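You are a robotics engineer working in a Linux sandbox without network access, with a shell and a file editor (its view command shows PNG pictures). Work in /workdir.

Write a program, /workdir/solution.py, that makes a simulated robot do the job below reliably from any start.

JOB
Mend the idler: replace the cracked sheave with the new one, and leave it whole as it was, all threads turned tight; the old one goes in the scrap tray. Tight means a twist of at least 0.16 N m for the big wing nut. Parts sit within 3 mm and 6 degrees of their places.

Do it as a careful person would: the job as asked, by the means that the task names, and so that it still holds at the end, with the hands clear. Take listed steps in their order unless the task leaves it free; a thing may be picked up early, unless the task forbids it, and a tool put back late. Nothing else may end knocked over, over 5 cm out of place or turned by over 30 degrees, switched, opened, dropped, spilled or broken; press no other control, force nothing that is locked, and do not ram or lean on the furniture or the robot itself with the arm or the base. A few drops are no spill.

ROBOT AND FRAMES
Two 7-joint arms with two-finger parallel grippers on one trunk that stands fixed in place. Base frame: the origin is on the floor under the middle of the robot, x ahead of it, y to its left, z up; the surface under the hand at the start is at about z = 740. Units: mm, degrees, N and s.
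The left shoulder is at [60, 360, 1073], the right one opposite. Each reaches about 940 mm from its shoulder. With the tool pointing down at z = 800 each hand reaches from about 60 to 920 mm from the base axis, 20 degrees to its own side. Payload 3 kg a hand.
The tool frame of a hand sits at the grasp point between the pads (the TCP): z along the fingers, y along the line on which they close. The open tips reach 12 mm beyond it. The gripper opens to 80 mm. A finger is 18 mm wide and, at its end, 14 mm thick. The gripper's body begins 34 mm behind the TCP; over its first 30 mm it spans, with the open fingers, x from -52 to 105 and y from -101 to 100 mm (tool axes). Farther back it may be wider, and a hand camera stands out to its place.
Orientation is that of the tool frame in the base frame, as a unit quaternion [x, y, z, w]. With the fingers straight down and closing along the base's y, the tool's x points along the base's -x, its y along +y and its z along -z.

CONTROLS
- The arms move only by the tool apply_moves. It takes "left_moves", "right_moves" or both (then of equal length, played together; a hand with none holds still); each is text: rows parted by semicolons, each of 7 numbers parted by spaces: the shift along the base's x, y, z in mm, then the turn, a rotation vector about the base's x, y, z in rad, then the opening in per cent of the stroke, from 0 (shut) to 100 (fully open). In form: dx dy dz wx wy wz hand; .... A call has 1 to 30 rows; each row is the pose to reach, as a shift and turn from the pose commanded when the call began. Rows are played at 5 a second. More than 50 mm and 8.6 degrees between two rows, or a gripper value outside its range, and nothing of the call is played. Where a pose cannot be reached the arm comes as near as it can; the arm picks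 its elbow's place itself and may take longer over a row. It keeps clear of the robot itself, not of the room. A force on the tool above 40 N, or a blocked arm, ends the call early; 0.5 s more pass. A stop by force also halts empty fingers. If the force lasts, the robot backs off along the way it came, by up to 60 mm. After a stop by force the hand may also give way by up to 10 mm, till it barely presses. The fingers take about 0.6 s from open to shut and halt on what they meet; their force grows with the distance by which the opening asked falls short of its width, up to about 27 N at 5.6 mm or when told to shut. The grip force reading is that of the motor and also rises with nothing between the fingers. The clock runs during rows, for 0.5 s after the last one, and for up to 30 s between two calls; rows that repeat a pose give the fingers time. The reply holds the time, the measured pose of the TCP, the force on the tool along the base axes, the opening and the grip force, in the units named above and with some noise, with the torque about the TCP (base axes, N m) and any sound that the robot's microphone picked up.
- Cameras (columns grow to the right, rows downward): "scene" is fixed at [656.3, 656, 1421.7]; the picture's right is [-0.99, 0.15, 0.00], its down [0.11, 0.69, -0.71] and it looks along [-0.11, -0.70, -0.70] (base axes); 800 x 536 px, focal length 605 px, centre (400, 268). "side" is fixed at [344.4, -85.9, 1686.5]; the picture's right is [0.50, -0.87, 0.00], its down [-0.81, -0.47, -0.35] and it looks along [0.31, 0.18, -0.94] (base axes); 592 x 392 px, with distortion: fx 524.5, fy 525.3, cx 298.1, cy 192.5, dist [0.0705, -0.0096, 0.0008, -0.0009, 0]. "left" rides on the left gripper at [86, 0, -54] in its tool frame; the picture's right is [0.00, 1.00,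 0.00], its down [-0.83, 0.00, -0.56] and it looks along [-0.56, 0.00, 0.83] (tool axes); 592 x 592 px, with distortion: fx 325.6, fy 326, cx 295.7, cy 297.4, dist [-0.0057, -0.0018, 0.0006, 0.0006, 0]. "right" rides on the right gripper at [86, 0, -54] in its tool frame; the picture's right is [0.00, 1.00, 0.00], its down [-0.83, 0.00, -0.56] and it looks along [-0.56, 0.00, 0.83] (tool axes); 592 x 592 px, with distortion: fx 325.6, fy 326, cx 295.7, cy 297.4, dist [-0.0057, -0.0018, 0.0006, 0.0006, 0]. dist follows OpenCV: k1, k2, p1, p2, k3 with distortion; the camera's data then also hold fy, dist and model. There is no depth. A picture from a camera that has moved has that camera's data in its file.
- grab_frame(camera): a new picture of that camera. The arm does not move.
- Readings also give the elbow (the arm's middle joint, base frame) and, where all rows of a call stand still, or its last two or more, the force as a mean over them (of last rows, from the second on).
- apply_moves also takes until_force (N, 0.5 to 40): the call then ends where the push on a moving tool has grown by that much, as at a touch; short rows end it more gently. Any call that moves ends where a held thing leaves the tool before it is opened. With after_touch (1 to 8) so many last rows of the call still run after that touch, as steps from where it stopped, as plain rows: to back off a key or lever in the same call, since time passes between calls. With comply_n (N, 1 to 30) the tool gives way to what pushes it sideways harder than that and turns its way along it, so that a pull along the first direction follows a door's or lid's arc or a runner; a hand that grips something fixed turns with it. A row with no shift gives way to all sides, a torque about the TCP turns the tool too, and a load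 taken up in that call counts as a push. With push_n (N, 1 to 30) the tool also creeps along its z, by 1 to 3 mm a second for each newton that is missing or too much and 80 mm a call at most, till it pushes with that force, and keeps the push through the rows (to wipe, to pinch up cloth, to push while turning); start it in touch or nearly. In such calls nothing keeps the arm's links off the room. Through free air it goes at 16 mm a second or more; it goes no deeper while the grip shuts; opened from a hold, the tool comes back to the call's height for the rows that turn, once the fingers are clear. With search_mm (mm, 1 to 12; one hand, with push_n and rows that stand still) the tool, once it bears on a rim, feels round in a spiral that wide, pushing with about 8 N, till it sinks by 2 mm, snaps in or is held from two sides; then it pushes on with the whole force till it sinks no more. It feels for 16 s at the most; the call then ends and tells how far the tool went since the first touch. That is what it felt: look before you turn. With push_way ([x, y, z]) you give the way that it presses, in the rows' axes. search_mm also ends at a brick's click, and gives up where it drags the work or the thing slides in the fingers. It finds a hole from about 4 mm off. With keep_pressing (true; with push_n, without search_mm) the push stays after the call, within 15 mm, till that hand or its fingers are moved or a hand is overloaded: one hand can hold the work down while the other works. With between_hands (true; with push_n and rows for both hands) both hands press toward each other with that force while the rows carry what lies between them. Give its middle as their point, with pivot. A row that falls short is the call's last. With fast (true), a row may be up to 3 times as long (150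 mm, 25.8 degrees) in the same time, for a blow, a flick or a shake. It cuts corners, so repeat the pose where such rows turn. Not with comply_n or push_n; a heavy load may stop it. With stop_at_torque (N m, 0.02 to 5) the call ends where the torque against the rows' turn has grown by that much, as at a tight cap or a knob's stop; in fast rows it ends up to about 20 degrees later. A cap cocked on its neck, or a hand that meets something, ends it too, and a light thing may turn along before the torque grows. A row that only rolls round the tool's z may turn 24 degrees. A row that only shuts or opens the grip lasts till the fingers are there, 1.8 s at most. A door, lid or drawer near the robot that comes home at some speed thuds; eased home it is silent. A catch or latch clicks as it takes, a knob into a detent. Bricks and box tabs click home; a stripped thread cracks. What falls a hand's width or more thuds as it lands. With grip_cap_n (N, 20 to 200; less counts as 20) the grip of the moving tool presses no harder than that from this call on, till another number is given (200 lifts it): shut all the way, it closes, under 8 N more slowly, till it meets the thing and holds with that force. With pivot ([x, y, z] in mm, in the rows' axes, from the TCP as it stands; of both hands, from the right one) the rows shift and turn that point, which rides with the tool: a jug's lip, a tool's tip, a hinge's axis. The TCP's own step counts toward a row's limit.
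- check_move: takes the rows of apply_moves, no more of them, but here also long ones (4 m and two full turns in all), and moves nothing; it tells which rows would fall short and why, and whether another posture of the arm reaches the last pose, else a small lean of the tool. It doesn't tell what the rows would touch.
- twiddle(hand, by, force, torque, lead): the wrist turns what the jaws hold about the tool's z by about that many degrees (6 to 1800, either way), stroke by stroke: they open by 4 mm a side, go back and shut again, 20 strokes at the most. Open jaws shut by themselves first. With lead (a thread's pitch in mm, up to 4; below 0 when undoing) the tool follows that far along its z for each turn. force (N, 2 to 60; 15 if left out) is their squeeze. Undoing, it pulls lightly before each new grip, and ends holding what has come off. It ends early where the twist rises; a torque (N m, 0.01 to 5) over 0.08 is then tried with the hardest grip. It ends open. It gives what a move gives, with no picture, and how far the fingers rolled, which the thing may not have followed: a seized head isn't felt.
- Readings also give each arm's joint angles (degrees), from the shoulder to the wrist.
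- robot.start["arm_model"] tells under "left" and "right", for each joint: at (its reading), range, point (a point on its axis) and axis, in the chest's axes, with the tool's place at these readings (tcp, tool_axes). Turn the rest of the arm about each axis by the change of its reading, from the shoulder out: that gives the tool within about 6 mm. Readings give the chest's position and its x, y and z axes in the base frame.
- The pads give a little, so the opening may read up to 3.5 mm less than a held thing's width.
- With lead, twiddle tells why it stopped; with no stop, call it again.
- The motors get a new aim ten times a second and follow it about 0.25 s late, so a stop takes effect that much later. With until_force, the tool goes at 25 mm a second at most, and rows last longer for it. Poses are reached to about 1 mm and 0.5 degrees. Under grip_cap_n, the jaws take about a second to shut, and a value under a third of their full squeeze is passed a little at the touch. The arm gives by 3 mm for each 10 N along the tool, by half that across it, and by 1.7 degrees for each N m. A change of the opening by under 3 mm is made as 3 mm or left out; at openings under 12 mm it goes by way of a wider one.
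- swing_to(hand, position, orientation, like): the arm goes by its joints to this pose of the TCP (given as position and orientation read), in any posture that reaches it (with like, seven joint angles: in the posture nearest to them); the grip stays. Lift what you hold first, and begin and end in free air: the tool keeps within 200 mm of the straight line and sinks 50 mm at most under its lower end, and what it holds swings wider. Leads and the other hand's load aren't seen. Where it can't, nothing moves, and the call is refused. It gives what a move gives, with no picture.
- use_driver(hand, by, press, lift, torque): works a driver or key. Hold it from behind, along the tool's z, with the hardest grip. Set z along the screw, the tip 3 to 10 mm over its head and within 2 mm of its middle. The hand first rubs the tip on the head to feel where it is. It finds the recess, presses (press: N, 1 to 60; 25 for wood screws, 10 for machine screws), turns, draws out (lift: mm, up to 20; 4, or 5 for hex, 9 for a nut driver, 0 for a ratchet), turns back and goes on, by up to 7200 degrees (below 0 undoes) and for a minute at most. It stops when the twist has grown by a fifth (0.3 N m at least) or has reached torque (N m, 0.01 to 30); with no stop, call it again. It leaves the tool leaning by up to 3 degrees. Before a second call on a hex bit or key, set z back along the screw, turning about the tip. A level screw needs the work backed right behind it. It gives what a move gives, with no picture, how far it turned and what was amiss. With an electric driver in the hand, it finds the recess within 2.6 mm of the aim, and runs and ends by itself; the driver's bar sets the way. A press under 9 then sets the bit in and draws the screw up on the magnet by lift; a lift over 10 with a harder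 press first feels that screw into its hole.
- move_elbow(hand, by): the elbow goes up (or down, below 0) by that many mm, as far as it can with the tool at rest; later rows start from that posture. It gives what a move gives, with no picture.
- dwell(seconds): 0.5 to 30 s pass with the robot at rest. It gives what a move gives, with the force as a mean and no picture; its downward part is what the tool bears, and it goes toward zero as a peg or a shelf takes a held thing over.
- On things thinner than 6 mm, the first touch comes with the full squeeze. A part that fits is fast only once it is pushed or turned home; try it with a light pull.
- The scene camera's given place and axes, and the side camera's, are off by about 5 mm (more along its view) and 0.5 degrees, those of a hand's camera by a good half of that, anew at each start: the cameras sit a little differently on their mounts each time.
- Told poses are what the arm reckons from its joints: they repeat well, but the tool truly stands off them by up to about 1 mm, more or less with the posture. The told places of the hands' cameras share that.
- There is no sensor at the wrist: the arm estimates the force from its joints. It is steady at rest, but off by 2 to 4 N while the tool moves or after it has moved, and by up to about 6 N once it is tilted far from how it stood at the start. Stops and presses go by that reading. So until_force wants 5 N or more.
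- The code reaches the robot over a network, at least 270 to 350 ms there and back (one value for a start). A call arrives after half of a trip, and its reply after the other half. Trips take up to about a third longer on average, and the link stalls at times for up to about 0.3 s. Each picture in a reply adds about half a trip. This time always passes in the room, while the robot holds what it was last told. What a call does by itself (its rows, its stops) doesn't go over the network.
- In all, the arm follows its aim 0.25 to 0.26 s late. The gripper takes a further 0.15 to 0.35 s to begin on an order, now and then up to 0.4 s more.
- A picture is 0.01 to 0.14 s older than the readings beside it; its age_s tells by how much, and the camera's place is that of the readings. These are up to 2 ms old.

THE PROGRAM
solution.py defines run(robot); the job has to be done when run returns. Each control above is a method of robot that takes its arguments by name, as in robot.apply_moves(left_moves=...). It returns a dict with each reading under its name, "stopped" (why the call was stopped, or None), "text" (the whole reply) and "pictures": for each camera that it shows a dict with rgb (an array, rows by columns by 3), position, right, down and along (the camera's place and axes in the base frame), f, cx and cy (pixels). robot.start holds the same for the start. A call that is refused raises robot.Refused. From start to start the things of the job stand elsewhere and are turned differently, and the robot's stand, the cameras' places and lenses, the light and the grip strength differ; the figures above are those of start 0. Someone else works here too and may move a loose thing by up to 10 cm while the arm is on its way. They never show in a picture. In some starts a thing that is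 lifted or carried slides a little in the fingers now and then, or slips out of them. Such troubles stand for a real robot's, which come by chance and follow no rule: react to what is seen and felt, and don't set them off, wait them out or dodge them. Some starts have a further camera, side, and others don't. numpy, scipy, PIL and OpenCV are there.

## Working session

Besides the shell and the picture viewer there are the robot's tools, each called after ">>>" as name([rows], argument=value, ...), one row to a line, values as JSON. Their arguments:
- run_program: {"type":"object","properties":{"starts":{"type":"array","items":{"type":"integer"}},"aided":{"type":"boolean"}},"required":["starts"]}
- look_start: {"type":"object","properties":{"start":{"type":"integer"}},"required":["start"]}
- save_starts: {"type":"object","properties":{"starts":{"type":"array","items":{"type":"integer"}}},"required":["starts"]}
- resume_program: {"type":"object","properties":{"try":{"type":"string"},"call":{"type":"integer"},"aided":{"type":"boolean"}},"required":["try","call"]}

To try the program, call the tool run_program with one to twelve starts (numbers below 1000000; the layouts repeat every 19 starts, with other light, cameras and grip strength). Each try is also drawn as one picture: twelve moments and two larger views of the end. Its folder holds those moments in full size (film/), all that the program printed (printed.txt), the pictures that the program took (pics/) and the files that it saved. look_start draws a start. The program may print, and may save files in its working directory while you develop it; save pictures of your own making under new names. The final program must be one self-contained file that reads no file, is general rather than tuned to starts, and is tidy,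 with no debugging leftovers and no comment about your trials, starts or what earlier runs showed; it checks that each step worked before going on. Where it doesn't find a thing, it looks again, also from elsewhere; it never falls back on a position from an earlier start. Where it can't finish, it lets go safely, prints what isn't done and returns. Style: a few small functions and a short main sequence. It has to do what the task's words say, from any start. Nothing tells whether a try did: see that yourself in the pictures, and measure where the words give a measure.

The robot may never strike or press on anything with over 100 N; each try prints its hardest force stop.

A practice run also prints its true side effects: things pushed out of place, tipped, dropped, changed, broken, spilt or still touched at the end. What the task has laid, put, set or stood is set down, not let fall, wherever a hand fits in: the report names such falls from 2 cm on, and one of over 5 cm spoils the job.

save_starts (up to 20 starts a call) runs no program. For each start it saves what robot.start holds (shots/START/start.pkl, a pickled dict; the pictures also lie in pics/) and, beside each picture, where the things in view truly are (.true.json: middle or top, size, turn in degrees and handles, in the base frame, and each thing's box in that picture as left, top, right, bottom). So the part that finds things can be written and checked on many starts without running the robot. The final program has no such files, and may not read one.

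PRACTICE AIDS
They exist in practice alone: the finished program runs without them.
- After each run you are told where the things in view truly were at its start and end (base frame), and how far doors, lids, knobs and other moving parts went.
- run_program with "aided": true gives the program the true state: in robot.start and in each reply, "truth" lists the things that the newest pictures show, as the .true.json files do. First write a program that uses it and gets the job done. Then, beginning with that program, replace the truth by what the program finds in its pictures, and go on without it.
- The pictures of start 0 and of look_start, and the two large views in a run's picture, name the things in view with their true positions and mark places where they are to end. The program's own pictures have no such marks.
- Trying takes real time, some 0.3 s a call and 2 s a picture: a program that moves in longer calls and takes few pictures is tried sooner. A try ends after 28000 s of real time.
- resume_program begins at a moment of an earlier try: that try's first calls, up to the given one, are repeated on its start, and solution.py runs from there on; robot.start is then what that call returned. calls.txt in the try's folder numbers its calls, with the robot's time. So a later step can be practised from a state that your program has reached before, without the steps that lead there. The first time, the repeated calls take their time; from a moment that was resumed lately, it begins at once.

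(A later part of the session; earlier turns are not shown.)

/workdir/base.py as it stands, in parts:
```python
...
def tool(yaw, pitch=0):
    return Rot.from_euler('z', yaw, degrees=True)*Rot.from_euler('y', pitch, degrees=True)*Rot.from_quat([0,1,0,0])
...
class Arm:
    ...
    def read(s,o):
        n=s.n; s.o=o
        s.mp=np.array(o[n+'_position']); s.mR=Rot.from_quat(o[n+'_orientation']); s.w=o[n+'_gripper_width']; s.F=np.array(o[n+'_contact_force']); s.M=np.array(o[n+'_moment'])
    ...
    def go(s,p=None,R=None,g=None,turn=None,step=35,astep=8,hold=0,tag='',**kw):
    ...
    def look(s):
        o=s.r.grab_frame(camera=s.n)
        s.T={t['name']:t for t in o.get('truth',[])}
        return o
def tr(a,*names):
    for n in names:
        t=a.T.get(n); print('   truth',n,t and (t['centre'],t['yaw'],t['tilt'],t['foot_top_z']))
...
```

```bash
cd /workdir; R=$(ls -d runs/* | tail -1); cut -c1-330 $R/printed.txt | sed 's/ J \[[^]]*\]//'
```

```text
stroke t 352.6 [615.3   6.  786.3] yaw -75.2 w 0.0 gf 18.6 F [-1.8  0.2 -2.2] M [-0.04 -0.24  0.  ] ['stops so far: 1, the hardest at 47 N']
   truth big wing nut ([518.0, -71.0, 751.0], -35.0, 0, [740.0, 762.0])
   truth idler foot ([677.0, 34.0, 778.0], -51.0, 0, [740.0, 816.0])
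stroke t 359.3 [615.2   5.7 786.4] yaw -75.0 w 0.0 gf 17.8 F [-2.2  1.8 -0.5] M [-0.15 -0.15 -0.03] ['stops so far: 1, the hardest at 47 N']
   truth big wing nut ([518.0, -71.0, 751.0], -35.0, 0, [740.0, 762.0])
   truth idler foot ([677.0, 34.0, 778.0], -51.0, 0, [740.0, 816.0])
stroke t 366.6 [615.6   6.4 785.8] yaw -74.7 w 0.0 gf 21.2 F [ 0.   1.2 -0.4] M [-0.09  0.04 -0.05] ['stops so far: 1, the hardest at 47 N']
   truth big wing nut ([518.0, -71.0, 751.0], -35.0, 0, [740.0, 762.0])
   truth idler foot ([677.0, 34.0, 778.0], -51.0, 0, [740.0, 816.0])
stroke t 373.4 [615.7   5.7 785.7] yaw -75.2 w 0.0 gf 21.5 F [-2.   1.5 -1.4] M [-0.15 -0.26 -0.04] ['stops so far: 1, the hardest at 47 N']
   truth big wing nut ([518.0, -71.0, 751.0], -35.0, 0, [740.0, 762.0])
   truth idler foot ([677.0, 34.0, 778.0], -51.0, 0, [740.0, 816.0])
 t 375.5 [615.6   6.  785.9] yaw -74.8 w 54.0 gf 0.0 F [-2.3  1.7 -1. ] M [-0.17 -0.23  0.01] ['stops so far: 1, the hardest at 47 N']
 t 377.9 [614.8   6.3 785.5] yaw 105.8 w 54.0 gf 0.1 F [-2.2  0.3  0. ] M [ 0.03 -0.02 -0.09] ['stops so far: 1, the hardest at 47 N']
 t 379.8 [615.1   6.1 785.6] yaw 105.3 w 0.0 gf 21.1 F [-2.1  0.   0.3] M [-0.02 -0.01 -0.08] ['stops so far: 1, the hardest at 47 N']
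t0 t 381.2 [615.2   5.8 785.6] yaw 101.2 w 0.0 gf 21.3 F [-2.   0.6  0.1] M [-0.01 -0.12 -0.07] ['stops so far: 1, the hardest at 47 N']
t1 t 382.6 [615.3   5.6 785.3] yaw 97.5 w 0.0 gf 21.2 F [-0.5  1.8  1.3] M [-0.04  0.02 -0.04] ['stops so far: 1, the hardest at 47 N']
   truth big wing nut ([518.0, -71.0, 751.0], -35.0, 0, [740.0, 762.0])
   truth idler foot ([677.0, 34.0, 778.0], -51.0, 0, [740.0, 816.0])
t2 t 384.6 [615.4   5.5 785.2] yaw 93.3 w 0.0 gf 21.1 F [-1.1  0.8  1.5] M [-0.04 -0.07 -0.03] ['stops so far: 1, the hardest at 47 N']
t3 t 386.0 [615.4   6.  785.5] yaw 89.4 w 0.0 gf 21.1 F [-0.9  0.1  0.8] M [-0.01 -0.03 -0.08] ['stops so far: 1, the hardest at 47 N']
   truth big wing nut ([518.0, -71.0, 751.0], -35.0, 0, [740.0, 762.0])
   truth idler foot ([677.0, 34.0, 778.0], -51.0, 0, [740.0, 816.0])
t4 t 387.9 [615.4   5.8 785.4] yaw 85.4 w 0.0 gf 21.4 F [-0.9  0.9  1.6] M [-0.14 -0.06 -0.12] ['stops so far: 1, the hardest at 47 N']
t5 t 389.4 [615.4   5.7 785.3] yaw 81.6 w 0.0 gf 21.3 F [-0.3  0.   1.8] M [ 0.02  0.12 -0.08] ['stops so far: 1, the hardest at 47 N']
   truth big wing nut ([518.0, -71.0, 751.0], -35.0, 0, [740.0, 762.0])
   truth idler foot ([677.0, 34.0, 778.0], -51.0, 0, [740.0, 816.0])
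t6 t 391.3 [615.4   5.6 785.1] yaw 77.4 w 0.0 gf 21.1 F [-0.2 -0.2 -0.2] M [0.02 0.01 0.01] ['stops so far: 1, the hardest at 47 N']
t7 t 392.7 [615.4   5.9 785.3] yaw 73.3 w 0.0 gf 21.6 F [-1.7 -0.6 -0.2] M [ 0.08 -0.13 -0.03] ['stops so far: 1, the hardest at 47 N']
   truth big wing nut ([518.0, -71.0, 751.0], -35.0, 0, [740.0, 762.0])
   truth idler foot ([677.0, 34.0, 778.0], -51.0, 0, [740.0, 816.0])
t8 t 394.6 [615.3   6.1 785.2] yaw 69.2 w 0.0 gf 20.8 F [ 0.5  0.2 -1.5] M [-0.06  0.06  0.02] ['stops so far: 1, the hardest at 47 N']
t9 t 396.1 [615.3   5.9 785.1] yaw 65.4 w 0.0 gf 21.1 F [-0.2  2.5 -0.2] M [-0.33 -0.01  0.06] ['stops so far: 1, the hardest at 47 N']
   truth big wing nut ([518.0, -71.0, 751.0], -35.0, 0, [740.0, 762.0])
   truth idler foot ([677.0, 34.0, 778.0], -51.0, 0, [740.0, 816.0])
t10 t 398.0 [615.2   5.9 785.6] yaw 61.3 w 0.0 gf 21.6 F [ 0.9  2.  -1.4] M [-0.21  0.23 -0.07] ['stops so far: 1, the hardest at 47 N']
t11 t 399.4 [615.2   5.7 785.4] yaw 57.2 w 0.0 gf 20.8 F [-0.7  1.  -0.7] M [-0.17  0.05 -0.18] ['stops so far: 1, the hardest at 47 N']
   truth big wing nut ([518.0, -71.0, 751.0], -35.0, 0, [740.0, 762.0])
   truth idler foot ([677.0, 34.0, 778.0], -51.0, 0, [740.0, 816.0])
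t12 t 401.4 [615.2   5.6 785.3] yaw 53.4 w 0.0 gf 21.0 F [-0.2 -0.1 -0.6] M [-0.04  0.09 -0.09] ['stops so far: 1, the hardest at 47 N']
t13 t 402.8 [615.5   6.  785.4] yaw 49.0 w 0.0 gf 20.7 F [-0.8 -0.2  0.1] M [ 0.04 -0.03 -0.04] ['stops so far: 1, the hardest at 47 N']
   truth big wing nut ([518.0, -71.0, 751.0], -35.0, 0, [740.0, 762.0])
   truth idler foot ([677.0, 34.0, 778.0], -51.0, 0, [740.0, 816.0])
t14 t 404.7 [615.6   5.7 785.3] yaw 45.2 w 0.0 gf 21.1 F [-0.9  0.5 -0.1] M [ 0.   -0.08 -0.08] ['stops so far: 1, the hardest at 47 N']
t15 t 406.1 [615.3   6.2 785.3] yaw 41.5 w 0.0 gf 21.5 F [0.  0.4 0.5] M [-0.03 -0.03 -0.11] ['stops so far: 1, the hardest at 47 N']
   truth big wing nut ([518.0, -71.0, 751.0], -35.0, 0, [740.0, 762.0])
   truth idler foot ([677.0, 34.0, 778.0], -51.0, 0, [740.0, 816.0])
t16 t 408.1 [615.4   6.  785.1] yaw 37.3 w 0.0 gf 20.9 F [-0.2  0.2  0.5] M [-0.09  0.01 -0.06] ['stops so far: 1, the hardest at 47 N']
t17 t 409.5 [615.5   5.9 785.3] yaw 33.4 w 0.0 gf 21.2 F [-0.1  0.6 -1. ] M [-0.13  0.    0.02] ['stops so far: 1, the hardest at 47 N']
   truth big wing nut ([518.0, -71.0, 751.0], -35.0, 0, [740.0, 762.0])
   truth idler foot ([677.0, 34.0, 778.0], -51.0, 0, [740.0, 816.0])
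t18 t 411.4 [615.3   6.1 785.1] yaw 29.2 w 0.0 gf 21.1 F [ 0.9  0.5 -0.6] M [-0.03  0.09 -0.09] ['stops so far: 1, the hardest at 47 N']
t19 t 412.9 [615.9   6.4 785.4] yaw 25.1 w 0.0 gf 21.0 F [-0.2  0.5 -2.2] M [-0.06 -0.03 -0.11] ['stops so far: 1, the hardest at 47 N']
   truth big wing nut ([518.0, -71.0, 751.0], -35.0, 0, [740.0, 762.0])
   truth idler foot ([677.0, 34.0, 778.0], -51.0, 0, [740.0, 816.0])
t20 t 414.8 [615.6   6.5 785.4] yaw 21.1 w 0.0 gf 21.0 F [ 0.5  1.2 -0.7] M [-0.07  0.03 -0.07] ['stops so far: 1, the hardest at 47 N']
t21 t 416.2 [615.7   6.3 785.4] yaw 17.1 w 0.0 gf 21.5 F [-1.4  1.7 -0.7] M [-0.16 -0.07  0.  ] ['stops so far: 1, the hardest at 47 N']
   truth big wing nut ([518.0, -71.0, 751.0], -35.0, 0, [740.0, 762.0])
   truth idler foot ([677.0, 34.0, 778.0], -51.0, 0, [740.0, 816.0])
```

View /workdir/runs/008_start0/film.png

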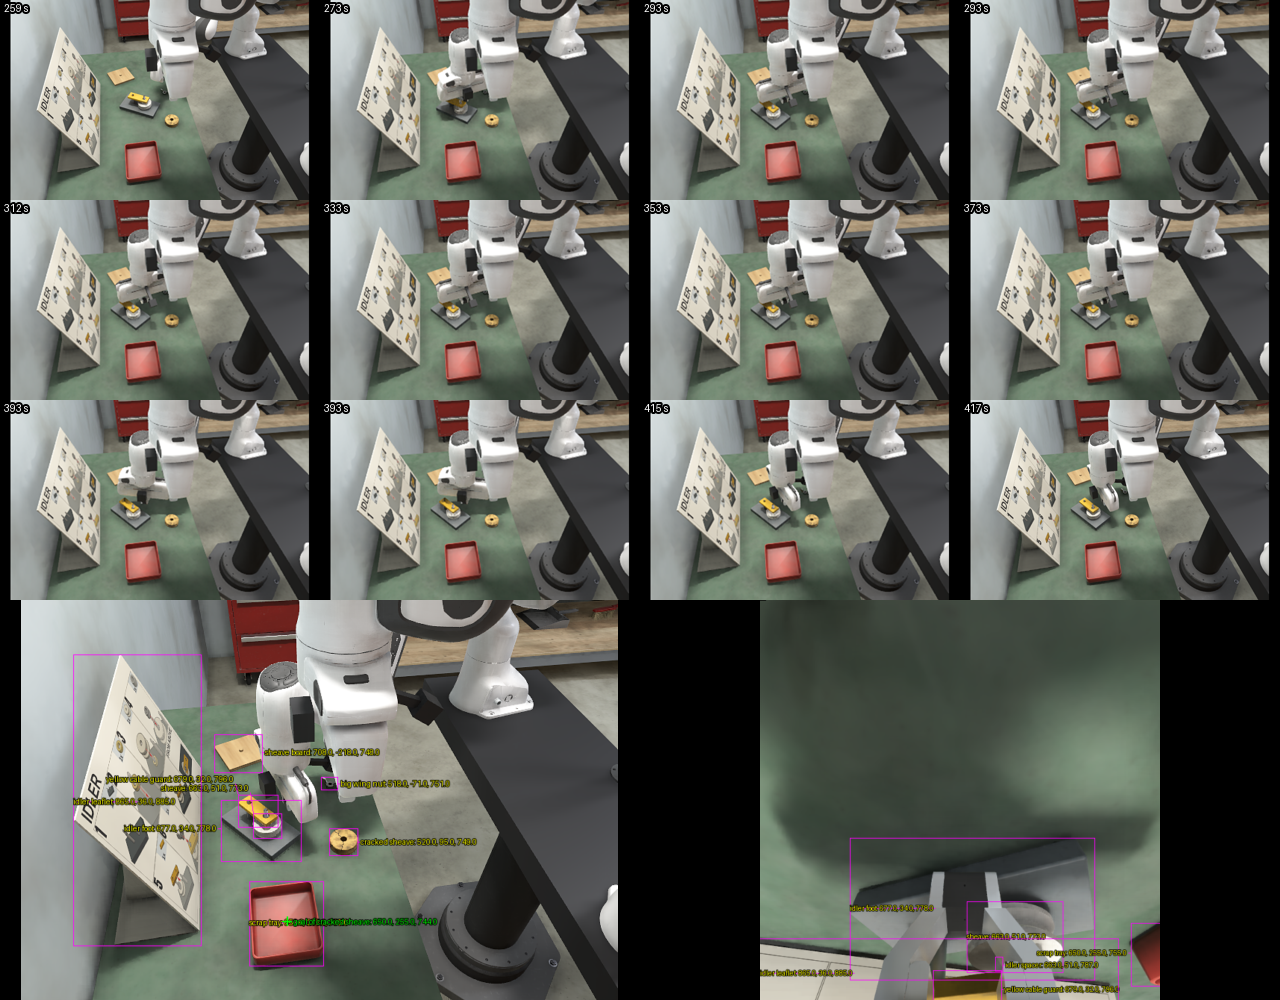

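```bash
cd /workdir; diff <(head -203 runs/007_start0/calls.txt) <(head -203 runs/008_start0/calls.txt) | grep '^>' | awk 'NR%6==1' | head -40; echo; paste <(head -203 runs/007_start0/calls.txt) <(head -203 runs/008_start0/calls.txt) | awk 'NR%10==0'; ls runs/008_start0/film
```

```text
> 180 265.5 s apply_moves
> 186 273.8 s grab_frame
> 192 286.6 s grab_frame
> 198 318.9 s apply_moves

10 13.2 s apply_moves	10 13.2 s apply_moves
20 29.8 s apply_moves	20 29.8 s apply_moves
30 48.0 s apply_moves	30 48.0 s apply_moves
40 66.6 s apply_moves	40 66.6 s apply_moves
50 106.2 s grab_frame	50 106.2 s grab_frame
60 124.6 s apply_moves	60 124.6 s apply_moves
70 135.6 s apply_moves	70 135.6 s apply_moves
80 146.5 s apply_moves	80 146.5 s apply_moves
90 157.1 s apply_moves	90 157.1 s apply_moves
100 168.7 s apply_moves	100 168.7 s apply_moves
110 179.3 s apply_moves	110 179.3 s apply_moves
120 193.2 s apply_moves	120 193.2 s apply_moves
130 205.7 s apply_moves	130 205.7 s apply_moves
140 216.3 s apply_moves	140 216.3 s apply_moves
150 229.6 s apply_moves	150 229.6 s apply_moves
160 240.8 s grab_frame	160 240.8 s grab_frame
170 253.7 s apply_moves	170 253.7 s apply_moves
180 267.0 s apply_moves	180 265.5 s apply_moves
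190 280.9 s apply_moves	190 279.1 s apply_moves
200 327.7 s grab_frame	200 325.4 s grab_frame
00_259s.png
01_273s.png
02_293s.png
03_293s.png
04_312s.png
05_333s.png
06_353s.png
07_373s.png
08_393s.png
09_393s.png
10_415s.png
11_417s.png
```

```bash
cd /workdir; cat > solution.py <<'EOF'
exec(open('/workdir/base.py').read())
def run(robot):
    T={t['name']:t for t in robot.start['truth']}
    c=np.array(T['big wing nut']['centre']); yaw=T['big wing nut']['yaw']; S=c[:2]
    L=Arm(robot,'left'); R=Arm(robot,'right')
    L.go([560,230,1040]); R.go([560,-230,1040]); L.look(); R.look()
    a,b=(L,R) if c[1]>0 else (R,L)
    b.go([480,400 if b is L else -400,1040])
    s=1 if a is R else -1
    a.go([*S,900],tool(0)); a.look()
    for y,z in [(-70*s,850),(20*s,845),(110*s,850)]:
        a.go([*S,z],tool(y),astep=8); a.look()
    y=(yaw-20*s+90)%180-90+20*s
    a.go([*S,850],tool(y),g=68); a.go([*S,814.5]); a.go(g=0)
    a.go(turn=60,astep=10,stop_at_torque=0.6,tag='loosen'); a.look(); tr(a,'big wing nut','idler foot')
    a.go(hold=2,tag='rest')
    a.go(turn=-110,astep=10,stop_at_torque=0.25,tag='tighten'); a.look(); tr(a,'big wing nut','idler foot')
    a.go(hold=2,tag='rest')
    for k in range(12):
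        o=a.go(turn=-3,hold=2,tag='t%d'%k)
        if k%3==2: a.look(); tr(a,'big wing nut','idler foot')
        if abs(a.M[2])>1.2: break
EOF
```

```text
(no output)
```

>>> run_program(starts=[4,10,14], aided=true)

```text
start 4: the program ran to its end; ended at 51 s after 38 calls; force stops 0; side effects: idler nut is still touched; picture: runs/009_start4/film.png
truly, at the start (base frame, mm): idler foot middle [662.0, -127.0, 778.0], turned -100.0 degrees; sheave middle [734.0, -337.0, 758.0], turned 137.0 degrees; idler spacer middle [666.0, -105.0, 787.0], turned -100.0 degrees; yellow cable guard middle [662.0, -130.0, 796.0], turned -100.0 degrees; big wing nut middle [666.0, -105.0, 811.0], turned -100.0 degrees; cracked sheave middle [666.0, -105.0, 773.0], turned -100.0 degrees; scrap tray top [700.0, 155.0, 744.0], turned -90.0 degrees; scrap tray middle [700.0, 155.0, 755.0], turned -90.0 degrees; sheave board middle [679.0, -298.0, 748.0], turned -70.0 degrees
truly, at the end (base frame, mm): idler foot middle [662.0, -127.0, 778.0], turned -100.0 degrees; sheave middle [734.0, -337.0, 758.0], turned 137.0 degrees; idler spacer middle [666.0, -105.0, 787.0], turned -100.0 degrees; yellow cable guard middle [662.0, -130.0, 796.0], turned -100.0 degrees; big wing nut middle [666.0, -105.0, 811.0], turned -100.0 degrees; cracked sheave middle [666.0, -105.0, 773.0], turned -100.0 degrees; scrap tray top [700.0, 155.0, 744.0], turned -90.0 degrees; sheave board middle [679.0, -298.0, 748.0], turned -70.0 degrees; idler leaflet middle [918.0, -125.0, 885.0], turned -90.0 degrees; scrap tray middle [700.0, 155.0, 755.0], turned -90.0 degrees; duster middle [774.0, 529.0, 760.0], its own corners [[704.0, 443.0, 741.0], [802.0, 486.0, 741.0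], [869.0, 648.0, 758.0], [751.0, 462.0, 798.0]], 27% lying open
666.3 -104.8  814.9] yaw 99.7 w 16.8 gf 40.1 F [-0.1 -1.8 -0.8] M [ 0.14 -0.04 -0.08] J [-0.9, 42.7, 26.0, 100.9, -26.1, 42.3, -61.0] []
t0 t 33.2 [ 666.3 -104.5  814.9] yaw 97.3 w 16.8 gf 40.4 F [-0.9  0.  -1.3] M [ 0.04 -0.15  0.28] J [-0.5, 42.6, 25.5, 100.9, -25.7, 42.3, -58.9] []
t1 t 34.6 [ 666.3 -104.6  814.9] yaw 94.5 w 16.8 gf 40.4 F [-0.6 -0.4 -1.5] M [ 0.   -0.07  0.3 ] J [0.0, 42.4, 25.0, 100.9, -25.1, 42.1, -56.3] []
t2 t 36.0 [ 666.3 -104.6  814.9] yaw 91.1 w 16.8 gf 39.5 F [-0.1  0.2 -1.4] M [-0.06 -0.13  0.3 ] J [0.5, 42.3, 24.4, 101.0, -24.5, 42.0, -53.5] []
   truth big wing nut ([666.0, -105.0, 811.0], -100.0, 0, [800.0, 822.0])
   truth idler foot ([662.0, -127.0, 778.0], -100.0, 0, [740.0, 816.0])
t3 t 38.0 [ 666.2 -104.8  814.9] yaw 88.4 w 16.8 gf 39.9 F [-1.2 -0.4 -1.3] M [-0.06 -0.21  0.24] J [0.9, 42.1, 23.9, 101.0, -23.9, 41.9, -50.9] []
t4 t 39.5 [ 666.2 -104.4  814.9] yaw 85.2 w 16.8 gf 40.1 F [-1.  -0.5 -1.2] M [-0.01 -0.17  0.3 ] J [1.6, 41.9, 23.2, 101.2, -23.6, 41.5, -48.0] []
t5 t 40.9 [ 666.2 -104.3  814.9] yaw 82.3 w 17.0 gf 40.7 F [-0.3 -0.4 -1.3] M [ 0.13 -0.03  0.24] J [2.1, 41.8, 22.7, 101.1, -22.9, 41.6, -45.4] []
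   truth big wing nut ([666.0, -105.0, 811.0], -100.0, 0, [800.0, 822.0])
   truth idler foot ([662.0, -127.0, 778.0], -100.0, 0, [740.0, 816.0])
t6 t 42.9 [ 666.2 -104.6  814.9] yaw 79.1 w 17.0 gf 39.9 F [-2.6 -1.2 -1. ] M [ 0.05 -0.34  0.11] J [2.7, 41.6, 22.0, 101.2, -22.4, 41.4, -42.5] []
t7 t 44.4 [ 666.2 -104.5  814.9] yaw 76.1 w 16.8 gf 40.5 F [-1.4 -0.7 -1. ] M [ 0.19 -0.09  0.11] J [3.2, 41.5, 21.5, 101.2, -21.8, 41.4, -39.8] []
t8 t 45.8 [ 666.2 -104.4  814.9] yaw 73.0 w 16.8 gf 40.3 F [-0.6 -0.5 -1.1] M [ 0.05 -0.12 -0.01] J [3.7, 41.4, 20.9, 101.1, -21.2, 41.4, -37.2] []
   truth big wing nut ([666.0, -105.0, 811.0], -100.0, 0, [800.0, 822.0])
   truth idler foot ([662.0, -127.0, 778.0], -100.0, 0, [740.0, 816.0])
t9 t 47.6 [ 666.1 -104.6  814.9] yaw 70.0 w 16.8 gf 40.3 F [-1.1 -0.9 -1.6] M [ 0.07 -0.04  0.07] J [4.1, 41.3, 20.4, 101.1, -20.6, 41.3, -34.5] []
t10 t 49.1 [ 666.1 -104.5  814.9] yaw 67.2 w 16.8 gf 40.3 F [-0.7 -0.4 -2.1] M [ 0.1  -0.23  0.08] J [4.6, 41.1, 19.8, 101.2, -20.0, 41.1, -31.9] []
t11 t 50.6 [ 666.1 -104.5  814.9] yaw 64.1 w 16.8 gf 39.9 F [-0.4 -0.5 -2.3] M [ 0.15 -0.2   0.17] J [5.1, 41.0, 19.3, 101.2, -19.4, 41.1, -29.3] []
   truth big wing nut ([666.0, -105.0, 811.0], -100.0, 0, [800.0, 822.0])
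   truth idler foot ([662.0, -127.0, 778.0], -100.0, 0, [740.0, 816.0])

start 10: the program ran to its end; ended at 54 s after 38 calls; force stops 0; side effects: idler nut is still touched; picture: runs/009_start10/film.png
truly, at the start (base frame, mm): idler foot middle [749.0, 75.0, 778.0], turned -127.0 degrees; sheave middle [691.0, -136.0, 759.0], turned -124.0 degrees; idler spacer middle [762.0, 93.0, 787.0], turned -127.0 degrees; yellow cable guard middle [747.0, 73.0, 796.0], turned -127.0 degrees; big wing nut middle [762.0, 93.0, 811.0], turned -127.0 degrees; cracked sheave middle [762.0, 93.0, 773.0], turned -127.0 degrees; scrap tray top [700.0, 305.0, 744.0], turned -90.0 degrees; sheave board middle [680.0, -178.0, 748.0], turned -53.0 degrees; scrap tray middle [700.0, 305.0, 755.0], turned -90.0 degrees; idler leaflet middle [916.0, 71.0, 885.0], turned -89.0 degrees
truly, at the end (base frame, mm): idler foot middle [749.0, 75.0, 778.0], turned -127.0 degrees; sheave middle [691.0, -136.0, 759.0], turned -124.0 degrees; yellow cable guard middle [747.0, 73.0, 796.0], turned -127.0 degrees; big wing nut middle [762.0, 93.0, 811.0], turned -124.0 degrees; cracked sheave middle [762.0, 93.0, 773.0], turned -127.0 degrees; scrap tray top [700.0, 305.0, 744.0], turned -90.0 degrees; idler leaflet middle [916.0, 71.0, 885.0], turned -89.0 degrees; scrap tray middle [700.0, 305.0, 755.0], turned -90.0 degrees; sheave board middle [680.0, -178.0, 748.0], turned -53.0 degrees
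00.0, 822.0])
   truth idler foot ([749.0, 75.0, 778.0], -126.0, 0, [740.0, 816.0])
rest t 35.1 [761.8  92.8 814.5] yaw 95.4 w 17.3 gf 32.2 F [0.7 0.5 0.2] M [ 0.02 -0.09 -0.14] J [40.7, 59.8, -29.6, 70.6, 30.6, 57.1, 102.4] []
t0 t 36.5 [761.8  92.8 814.5] yaw 93.1 w 16.9 gf 33.4 F [1.1 0.6 0.1] M [ 0.06 -0.08  0.07] J [40.4, 59.7, -29.2, 70.6, 30.2, 57.1, 100.3] []
t1 t 37.9 [761.8  92.6 814.5] yaw 89.7 w 16.9 gf 32.8 F [1.1 0.7 0.7] M [ 0.07 -0.1   0.04] J [40.1, 59.5, -28.6, 70.6, 29.5, 56.9, 97.1] []
t2 t 39.4 [761.8  92.8 814.5] yaw 86.9 w 17.3 gf 33.4 F [0.4 1.1 1. ] M [ 0.07 -0.18  0.11] J [39.8, 59.4, -28.2, 70.7, 29.0, 56.8, 94.5] []
   truth big wing nut ([762.0, 93.0, 811.0], -124.0, 0, [800.0, 822.0])
   truth idler foot ([749.0, 75.0, 778.0], -126.0, 0, [740.0, 816.0])
t3 t 41.2 [761.8  92.6 814.5] yaw 83.7 w 16.9 gf 33.7 F [ 0.5 -0.3  1.1] M [ 0.08 -0.11  0.06] J [39.5, 59.2, -27.6, 70.7, 28.5, 56.6, 91.5] []
t4 t 42.6 [761.8  92.5 814.5] yaw 80.6 w 16.9 gf 32.6 F [ 0.6 -0.7  1.1] M [ 0.21 -0.1   0.04] J [39.2, 59.0, -27.1, 70.8, 27.9, 56.5, 88.8] []
t5 t 44.1 [761.8  92.6 814.5] yaw 77.7 w 16.9 gf 33.1 F [1.2 0.1 2. ] M [ 0.08  0.06 -0.1 ] J [38.8, 58.9, -26.6, 70.8, 27.4, 56.4, 86.0] []
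   truth big wing nut ([762.0, 93.0, 811.0], -124.0, 0, [800.0, 822.0])
   truth idler foot ([749.0, 75.0, 778.0], -126.0, 0, [740.0, 816.0])
t6 t 46.0 [761.7  92.5 814.5] yaw 74.6 w 16.9 gf 32.9 F [0.1 0.6 1.8] M [-0.02  0.08 -0.17] J [38.5, 58.8, -26.1, 70.8, 26.8, 56.2, 83.2] []
t7 t 47.4 [761.7  92.  814.6] yaw 71.7 w 16.9 gf 33.0 F [0.5 0.7 1.5] M [-0.18 -0.03 -0.19] J [38.2, 58.6, -25.6, 70.9, 26.3, 56.1, 80.5] []
t8 t 48.8 [761.8  92.2 814.6] yaw 69.0 w 16.9 gf 33.2 F [0.2 1.4 1.2] M [ 0.04 -0.12  0.09] J [37.9, 58.5, -25.1, 70.9, 25.8, 56.0, 78.0] []
   truth big wing nut ([762.0, 93.0, 811.0], -124.0, 0, [800.0, 822.0])
   truth idler foot ([749.0, 75.0, 778.0], -126.0, 0, [740.0, 816.0])
t9 t 50.7 [761.8  92.3 814.6] yaw 65.9 w 16.9 gf 32.8 F [0.1 1.7 0.7] M [-0.04 -0.1   0.09] J [37.6, 58.4, -24.6, 70.9, 25.2, 55.9, 75.2] []
t10 t 52.1 [761.7  92.2 814.6] yaw 62.9 w 16.9 gf 32.8 F [0.1 0.9 0.7] M [-0.08  0.    0.08] J [37.3, 58.2, -24.1, 71.0, 24.7, 55.8, 72.6] []
t11 t 53.5 [761.5  91.9 814.6] yaw 59.9 w 16.9 gf 32.7 F [-0.2  0.8  0.6] M [-0.06 -0.11 -0.04] J [37.0, 58.1, -23.6, 71.1, 24.1, 55.6, 69.7] []
   truth big wing nut ([762.0, 93.0, 811.0], -124.0, 0, [800.0, 822.0])
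   truth idler foot ([749.0, 75.0, 778.0], -127.0, 0, [740.0, 816.0])

start 14: the program ran to its end; ended at 51 s after 38 calls; force stops 0; side effects: idler nut is still touched; picture: runs/009_start14/film.png
truly, at the start (base frame, mm): idler foot middle [710.0, 15.0, 778.0], turned -103.0 degrees; sheave middle [689.0, -229.0, 749.0], turned -65.0 degrees; idler spacer middle [715.0, 37.0, 787.0], turned -103.0 degrees; yellow cable guard middle [710.0, 12.0, 796.0], turned -103.0 degrees; big wing nut middle [715.0, 37.0, 811.0], turned -103.0 degrees; cracked sheave middle [715.0, 37.0, 773.0], turned -103.0 degrees; scrap tray top [650.0, 255.0, 744.0], turned -90.0 degrees; scrap tray middle [650.0, 255.0, 755.0], turned -90.0 degrees; sheave board middle [660.0, -153.0, 748.0], turned -70.0 degrees; idler leaflet middle [865.0, 64.0, 885.0], turned -89.0 degrees
truly, at the end (base frame, mm): idler foot middle [710.0, 15.0, 778.0], turned -103.0 degrees; sheave middle [689.0, -229.0, 749.0], turned -65.0 degrees; idler spacer middle [715.0, 37.0, 787.0], turned -103.0 degrees; yellow cable guard middle [709.0, 12.0, 796.0], turned -103.0 degrees; big wing nut middle [715.0, 37.0, 811.0], turned -103.0 degrees; cracked sheave middle [715.0, 37.0, 773.0], turned -103.0 degrees; idler leaflet middle [865.0, 64.0, 885.0], turned -89.0 degrees; sheave board middle [660.0, -153.0, 748.0], turned -70.0 degrees; scrap tray middle [650.0, 255.0, 755.0], turned -90.0 degrees; brown box front wall middle [710.0, 152.0, 461.0], turned to -0.0 degrees (shut 90.0, open 0.0); brown box right front ear middle [597.0, 154.0, 461.0], turned to -0.0 degrees (shut 90.0, open 0.0)
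truly, parts that move: brown box front wall turns from 90 (shut) to 0 (open) degrees: -0 at the start, -0 to -0 on the way, -0 at the end; brown box right front ear turns from 90 (shut) to 0 (open) degrees: -0 at the start, -0 to -0 on the way, -0 at the end
([710.0, 15.0, 778.0], -103.0, 0, [740.0, 816.0])
rest t 30.9 [715.3  36.8 814.8] yaw -88.5 w 16.7 gf 43.7 F [ 0.5 -2.3  0.3] M [ 0.32  0.01 -0.02] J [11.6, 53.0, 19.5, 79.1, -20.3, 51.4, -52.0] []
t0 t 32.4 [715.3  36.7 814.8] yaw -91.0 w 16.7 gf 43.4 F [ 0.  -1.   0.2] M [ 0.09 -0.08  0.23] J [11.3, 53.1, 19.9, 79.0, -20.6, 51.5, -54.2] []
t1 t 33.8 [715.3  36.9 814.8] yaw -94.0 w 16.7 gf 44.7 F [-0.6 -1.2 -0.1] M [0.14 0.03 0.36] J [10.9, 53.2, 20.4, 79.0, -21.2, 51.6, -56.9] []
t2 t 35.3 [715.3  36.8 814.8] yaw -96.9 w 16.7 gf 44.1 F [ 0.6 -1.2 -0.7] M [ 0.3  -0.05  0.36] J [10.6, 53.2, 20.9, 79.1, -21.7, 51.5, -59.5] []
   truth big wing nut ([715.0, 37.0, 811.0], -103.0, 0, [800.0, 822.0])
   truth idler foot ([710.0, 15.0, 778.0], -103.0, 0, [740.0, 816.0])
t3 t 37.3 [715.3  36.7 814.8] yaw -100.2 w 17.1 gf 44.2 F [ 0.8 -2.6 -0.3] M [0.21 0.14 0.18] J [10.2, 53.4, 21.5, 79.1, -22.3, 51.6, -62.6] []
t4 t 38.7 [715.4  36.8 814.8] yaw -103.2 w 17.1 gf 44.6 F [ 2.  -2.2 -1.4] M [0.13 0.04 0.35] J [9.8, 53.5, 22.0, 79.1, -22.8, 51.6, -65.3] []
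t5 t 40.2 [715.4  36.8 814.8] yaw -106.4 w 17.1 gf 43.7 F [-0.1 -2.3  0.1] M [ 0.22 -0.18  0.15] J [9.4, 53.6, 22.5, 79.0, -23.3, 51.8, -68.3] []
   truth big wing nut ([715.0, 37.0, 811.0], -103.0, 0, [800.0, 822.0])
   truth idler foot ([710.0, 15.0, 778.0], -103.0, 0, [740.0, 816.0])
t6 t 42.2 [715.3  36.8 814.8] yaw -109.2 w 16.7 gf 44.2 F [-0.3 -2.5 -0.5] M [0.33 0.03 0.13] J [9.1, 53.8, 23.0, 78.9, -23.7, 52.1, -70.9] []
t7 t 43.6 [715.4  36.8 814.8] yaw -112.3 w 16.7 gf 43.6 F [-0.2 -2.2 -0.2] M [0.34 0.05 0.06] J [8.7, 53.9, 23.5, 78.9, -24.3, 52.1, -73.8] []
t8 t 45.1 [715.4  36.9 814.9] yaw -115.3 w 16.7 gf 44.2 F [ 0.  -1.7 -1.2] M [ 0.32 -0.16  0.08] J [8.4, 54.0, 23.9, 79.0, -24.8, 52.1, -76.5] []
   truth big wing nut ([715.0, 37.0, 811.0], -103.0, 0, [800.0, 822.0])
   truth idler foot ([710.0, 15.0, 778.0], -103.0, 0, [740.0, 816.0])
t9 t 47.1 [715.3  36.6 814.9] yaw -118.2 w 16.7 gf 43.9 F [ 0.5 -1.6 -1.4] M [-0.03  0.15  0.29] J [8.1, 54.1, 24.4, 79.0, -25.3, 52.2, -79.1] []
t10 t 48.6 [715.2  36.6 814.9] yaw -121.0 w 16.7 gf 43.8 F [ 0.4 -0.9 -0.2] M [0.28 0.07 0.32] J [7.8, 54.2, 24.9, 78.9, -25.8, 52.3, -81.7] []
t11 t 50.0 [715.2  36.6 814.9] yaw -123.9 w 16.7 gf 44.0 F [ 0.7 -0.9 -0.8] M [0.05 0.16 0.32] J [7.4, 54.4, 25.3, 78.8, -26.2, 52.5, -84.4] []
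   truth big wing nut ([715.0, 37.0, 811.0], -103.0, 0, [800.0, 822.0])
   truth idler foot ([710.0, 15.0, 778.0], -103.0, 0, [740.0, 816.0])
```

```bash
cd /workdir; for R in $(ls -d runs/* | tail -3); do echo $R; cut -c1-330 $R/printed.txt | sed 's/ J \[[^]]*\]//' | tail -n +11; done
```

```text
runs/009_start10
loosen t 29.9 [761.8  92.8 814.5] yaw 112.8 w 17.3 gf 33.0 F [-0.4  0.5  1.3] M [ 0.06  0.04 -0.13] []
   truth big wing nut ([762.0, 93.0, 811.0], -102.0, 0, [800.0, 822.0])
   truth idler foot ([749.0, 75.0, 778.0], -126.0, 0, [740.0, 816.0])
rest t 31.8 [761.8  92.8 814.5] yaw 112.8 w 17.3 gf 33.4 F [-0.3  0.6  0.9] M [ 0.06  0.   -0.1 ] []
tighten t 33.2 [761.8  92.8 814.5] yaw 95.4 w 17.3 gf 32.8 F [ 0.3 -0.4  0.1] M [ 0.04 -0.08 -0.11] ['stopped in row 4 (left hand): the torque grew by the amount asked; the commanded pose is now the measured one']
   truth big wing nut ([762.0, 93.0, 811.0], -120.0, 0, [800.0, 822.0])
   truth idler foot ([749.0, 75.0, 778.0], -126.0, 0, [740.0, 816.0])
rest t 35.1 [761.8  92.8 814.5] yaw 95.4 w 17.3 gf 32.2 F [0.7 0.5 0.2] M [ 0.02 -0.09 -0.14] []
t0 t 36.5 [761.8  92.8 814.5] yaw 93.1 w 16.9 gf 33.4 F [1.1 0.6 0.1] M [ 0.06 -0.08  0.07] []
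t1 t 37.9 [761.8  92.6 814.5] yaw 89.7 w 16.9 gf 32.8 F [1.1 0.7 0.7] M [ 0.07 -0.1   0.04] []
t2 t 39.4 [761.8  92.8 814.5] yaw 86.9 w 17.3 gf 33.4 F [0.4 1.1 1. ] M [ 0.07 -0.18  0.11] []
   truth big wing nut ([762.0, 93.0, 811.0], -124.0, 0, [800.0, 822.0])
   truth idler foot ([749.0, 75.0, 778.0], -126.0, 0, [740.0, 816.0])
t3 t 41.2 [761.8  92.6 814.5] yaw 83.7 w 16.9 gf 33.7 F [ 0.5 -0.3  1.1] M [ 0.08 -0.11  0.06] []
t4 t 42.6 [761.8  92.5 814.5] yaw 80.6 w 16.9 gf 32.6 F [ 0.6 -0.7  1.1] M [ 0.21 -0.1   0.04] []
t5 t 44.1 [761.8  92.6 814.5] yaw 77.7 w 16.9 gf 33.1 F [1.2 0.1 2. ] M [ 0.08  0.06 -0.1 ] []
   truth big wing nut ([762.0, 93.0, 811.0], -124.0, 0, [800.0, 822.0])
   truth idler foot ([749.0, 75.0, 778.0], -126.0, 0, [740.0, 816.0])
t6 t 46.0 [761.7  92.5 814.5] yaw 74.6 w 16.9 gf 32.9 F [0.1 0.6 1.8] M [-0.02  0.08 -0.17] []
t7 t 47.4 [761.7  92.  814.6] yaw 71.7 w 16.9 gf 33.0 F [0.5 0.7 1.5] M [-0.18 -0.03 -0.19] []
t8 t 48.8 [761.8  92.2 814.6] yaw 69.0 w 16.9 gf 33.2 F [0.2 1.4 1.2] M [ 0.04 -0.12  0.09] []
   truth big wing nut ([762.0, 93.0, 811.0], -124.0, 0, [800.0, 822.0])
   truth idler foot ([749.0, 75.0, 778.0], -126.0, 0, [740.0, 816.0])
t9 t 50.7 [761.8  92.3 814.6] yaw 65.9 w 16.9 gf 32.8 F [0.1 1.7 0.7] M [-0.04 -0.1   0.09] []
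t10 t 52.1 [761.7  92.2 814.6] yaw 62.9 w 16.9 gf 32.8 F [0.1 0.9 0.7] M [-0.08  0.    0.08] []
t11 t 53.5 [761.5  91.9 814.6] yaw 59.9 w 16.9 gf 32.7 F [-0.2  0.8  0.6] M [-0.06 -0.11 -0.04] []
   truth big wing nut ([762.0, 93.0, 811.0], -124.0, 0, [800.0, 822.0])
   truth idler foot ([749.0, 75.0, 778.0], -127.0, 0, [740.0, 816.0])
runs/009_start14
loosen t 25.7 [715.3  37.  814.8] yaw -81.6 w 16.7 gf 44.7 F [ 2.3 -0.5  0.7] M [0.   0.23 0.1 ] ['stopped in row 3 (left hand): the torque grew by the amount asked; the commanded pose is now the measured one']
   truth big wing nut ([715.0, 37.0, 811.0], -99.0, 0, [800.0, 822.0])
   truth idler foot ([710.0, 15.0, 778.0], -103.0, 0, [740.0, 816.0])
rest t 27.7 [715.3  37.  814.8] yaw -81.7 w 16.7 gf 44.0 F [ 1.9 -0.1  0. ] M [0.02 0.2  0.1 ] []
tighten t 28.9 [715.3  36.8 814.8] yaw -88.5 w 16.7 gf 44.3 F [ 0.5 -2.   0.2] M [ 0.34  0.04 -0.04] ['stopped in row 3 (left hand): the torque grew by the amount asked; the commanded pose is now the measured one']
   truth big wing nut ([715.0, 37.0, 811.0], -103.0, 0, [800.0, 822.0])
   truth idler foot ([710.0, 15.0, 778.0], -103.0, 0, [740.0, 816.0])
rest t 30.9 [715.3  36.8 814.8] yaw -88.5 w 16.7 gf 43.7 F [ 0.5 -2.3  0.3] M [ 0.32  0.01 -0.02] []
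t0 t 32.4 [715.3  36.7 814.8] yaw -91.0 w 16.7 gf 43.4 F [ 0.  -1.   0.2] M [ 0.09 -0.08  0.23] []
t1 t 33.8 [715.3  36.9 814.8] yaw -94.0 w 16.7 gf 44.7 F [-0.6 -1.2 -0.1] M [0.14 0.03 0.36] []
t2 t 35.3 [715.3  36.8 814.8] yaw -96.9 w 16.7 gf 44.1 F [ 0.6 -1.2 -0.7] M [ 0.3  -0.05  0.36] []
   truth big wing nut ([715.0, 37.0, 811.0], -103.0, 0, [800.0, 822.0])
   truth idler foot ([710.0, 15.0, 778.0], -103.0, 0, [740.0, 816.0])
t3 t 37.3 [715.3  36.7 814.8] yaw -100.2 w 17.1 gf 44.2 F [ 0.8 -2.6 -0.3] M [0.21 0.14 0.18] []
t4 t 38.7 [715.4  36.8 814.8] yaw -103.2 w 17.1 gf 44.6 F [ 2.  -2.2 -1.4] M [0.13 0.04 0.35] []
t5 t 40.2 [715.4  36.8 814.8] yaw -106.4 w 17.1 gf 43.7 F [-0.1 -2.3  0.1] M [ 0.22 -0.18  0.15] []
   truth big wing nut ([715.0, 37.0, 811.0], -103.0, 0, [800.0, 822.0])
   truth idler foot ([710.0, 15.0, 778.0], -103.0, 0, [740.0, 816.0])
t6 t 42.2 [715.3  36.8 814.8] yaw -109.2 w 16.7 gf 44.2 F [-0.3 -2.5 -0.5] M [0.33 0.03 0.13] []
t7 t 43.6 [715.4  36.8 814.8] yaw -112.3 w 16.7 gf 43.6 F [-0.2 -2.2 -0.2] M [0.34 0.05 0.06] []
t8 t 45.1 [715.4  36.9 814.9] yaw -115.3 w 16.7 gf 44.2 F [ 0.  -1.7 -1.2] M [ 0.32 -0.16  0.08] []
   truth big wing nut ([715.0, 37.0, 811.0], -103.0, 0, [800.0, 822.0])
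   truth idler foot ([710.0, 15.0, 778.0], -103.0, 0, [740.0, 816.0])
t9 t 47.1 [715.3  36.6 814.9] yaw -118.2 w 16.7 gf 43.9 F [ 0.5 -1.6 -1.4] M [-0.03  0.15  0.29] []
t10 t 48.6 [715.2  36.6 814.9] yaw -121.0 w 16.7 gf 43.8 F [ 0.4 -0.9 -0.2] M [0.28 0.07 0.32] []
t11 t 50.0 [715.2  36.6 814.9] yaw -123.9 w 16.7 gf 44.0 F [ 0.7 -0.9 -0.8] M [0.05 0.16 0.32] []
   truth big wing nut ([715.0, 37.0, 811.0], -103.0, 0, [800.0, 822.0])
   truth idler foot ([710.0, 15.0, 778.0], -103.0, 0, [740.0, 816.0])
runs/009_start4
loosen t 25.9 [ 666.8 -105.2  814.8] yaw 140.2 w 16.8 gf 40.0 F [ 1.1 -0.8 -0.7] M [-0.01 -0.18 -0.03] []
   truth big wing nut ([666.0, -105.0, 811.0], -59.0, 0, [800.0, 823.0])
   truth idler foot ([662.0, -127.0, 778.0], -100.0, 0, [740.0, 816.0])
rest t 27.9 [ 666.8 -105.2  814.8] yaw 140.2 w 16.8 gf 40.3 F [ 1.1 -0.6 -0.8] M [ 0.02 -0.26 -0.04] []
tighten t 29.8 [ 666.3 -104.8  814.9] yaw 99.7 w 16.8 gf 40.1 F [-0.3 -1.6 -0.5] M [ 0.16 -0.09 -0.07] ['stopped in row 5 (right hand): the torque grew by the amount asked; the commanded pose is now the measured one']
   truth big wing nut ([666.0, -105.0, 811.0], -95.0, 0, [800.0, 822.0])
   truth idler foot ([662.0, -127.0, 778.0], -100.0, 0, [740.0, 816.0])
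rest t 31.7 [ 666.3 -104.8  814.9] yaw 99.7 w 16.8 gf 40.1 F [-0.1 -1.8 -0.8] M [ 0.14 -0.04 -0.08] []
t0 t 33.2 [ 666.3 -104.5  814.9] yaw 97.3 w 16.8 gf 40.4 F [-0.9  0.  -1.3] M [ 0.04 -0.15  0.28] []
t1 t 34.6 [ 666.3 -104.6  814.9] yaw 94.5 w 16.8 gf 40.4 F [-0.6 -0.4 -1.5] M [ 0.   -0.07  0.3 ] []
t2 t 36.0 [ 666.3 -104.6  814.9] yaw 91.1 w 16.8 gf 39.5 F [-0.1  0.2 -1.4] M [-0.06 -0.13  0.3 ] []
   truth big wing nut ([666.0, -105.0, 811.0], -100.0, 0, [800.0, 822.0])
   truth idler foot ([662.0, -127.0, 778.0], -100.0, 0, [740.0, 816.0])
t3 t 38.0 [ 666.2 -104.8  814.9] yaw 88.4 w 16.8 gf 39.9 F [-1.2 -0.4 -1.3] M [-0.06 -0.21  0.24] []
t4 t 39.5 [ 666.2 -104.4  814.9] yaw 85.2 w 16.8 gf 40.1 F [-1.  -0.5 -1.2] M [-0.01 -0.17  0.3 ] []
t5 t 40.9 [ 666.2 -104.3  814.9] yaw 82.3 w 17.0 gf 40.7 F [-0.3 -0.4 -1.3] M [ 0.13 -0.03  0.24] []
   truth big wing nut ([666.0, -105.0, 811.0], -100.0, 0, [800.0, 822.0])
   truth idler foot ([662.0, -127.0, 778.0], -100.0, 0, [740.0, 816.0])
t6 t 42.9 [ 666.2 -104.6  814.9] yaw 79.1 w 17.0 gf 39.9 F [-2.6 -1.2 -1. ] M [ 0.05 -0.34  0.11] []
t7 t 44.4 [ 666.2 -104.5  814.9] yaw 76.1 w 16.8 gf 40.5 F [-1.4 -0.7 -1. ] M [ 0.19 -0.09  0.11] []
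t8 t 45.8 [ 666.2 -104.4  814.9] yaw 73.0 w 16.8 gf 40.3 F [-0.6 -0.5 -1.1] M [ 0.05 -0.12 -0.01] []
   truth big wing nut ([666.0, -105.0, 811.0], -100.0, 0, [800.0, 822.0])
   truth idler foot ([662.0, -127.0, 778.0], -100.0, 0, [740.0, 816.0])
t9 t 47.6 [ 666.1 -104.6  814.9] yaw 70.0 w 16.8 gf 40.3 F [-1.1 -0.9 -1.6] M [ 0.07 -0.04  0.07] []
t10 t 49.1 [ 666.1 -104.5  814.9] yaw 67.2 w 16.8 gf 40.3 F [-0.7 -0.4 -2.1] M [ 0.1  -0.23  0.08] []
t11 t 50.6 [ 666.1 -104.5  814.9] yaw 64.1 w 16.8 gf 39.9 F [-0.4 -0.5 -2.3] M [ 0.15 -0.2   0.17] []
   truth big wing nut ([666.0, -105.0, 811.0], -100.0, 0, [800.0, 822.0])
   truth idler foot ([662.0, -127.0, 778.0], -100.0, 0, [740.0, 816.0])
```

```bash
cd /workdir; sed -i '1a import builtins\n_log=open("log.txt","w")\ndef print(*a): builtins.print(*a,file=_log,flush=True)' base.py; cat > solution.py <<'EOF'
exec(open('/workdir/base.py').read())
def run(robot):
    T={t['name']:t for t in robot.start['truth']}
    c=np.array(T['big wing nut']['centre']); yaw=T['big wing nut']['yaw']; S=c[:2]
    L=Arm(robot,'left'); R=Arm(robot,'right')
    L.go([560,230,1040]); R.go([560,-230,1040]); L.look(); R.look()
    a,b=(L,R) if c[1]>0 else (R,L)
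    b.go([480,400 if b is L else -400,1040])
    s=1 if a is R else -1
    a.go([*S,900],tool(0)); a.look()
    for y,z in [(-70*s,850),(20*s,845),(110*s,850)]:
        a.go([*S,z],tool(y),astep=8); a.look()
    y=(yaw-20*s-50+90)%180-90+20*s+50
    a.go([*S,850],tool(y),g=68); a.go([*S,814.5]); a.go(g=0)
    a.go(turn=-28,astep=10,tag='slip'); a.look(); tr(a,'big wing nut','idler foot')
    for k in range(15):
        o=a.go(turn=-1.5,hold=2,tag='t%d'%k)
        if k%3==2: a.look(); tr(a,'big wing nut','idler foot')
        if abs(a.M[2])>1.5: break
EOF
```

```text
(no output)
```

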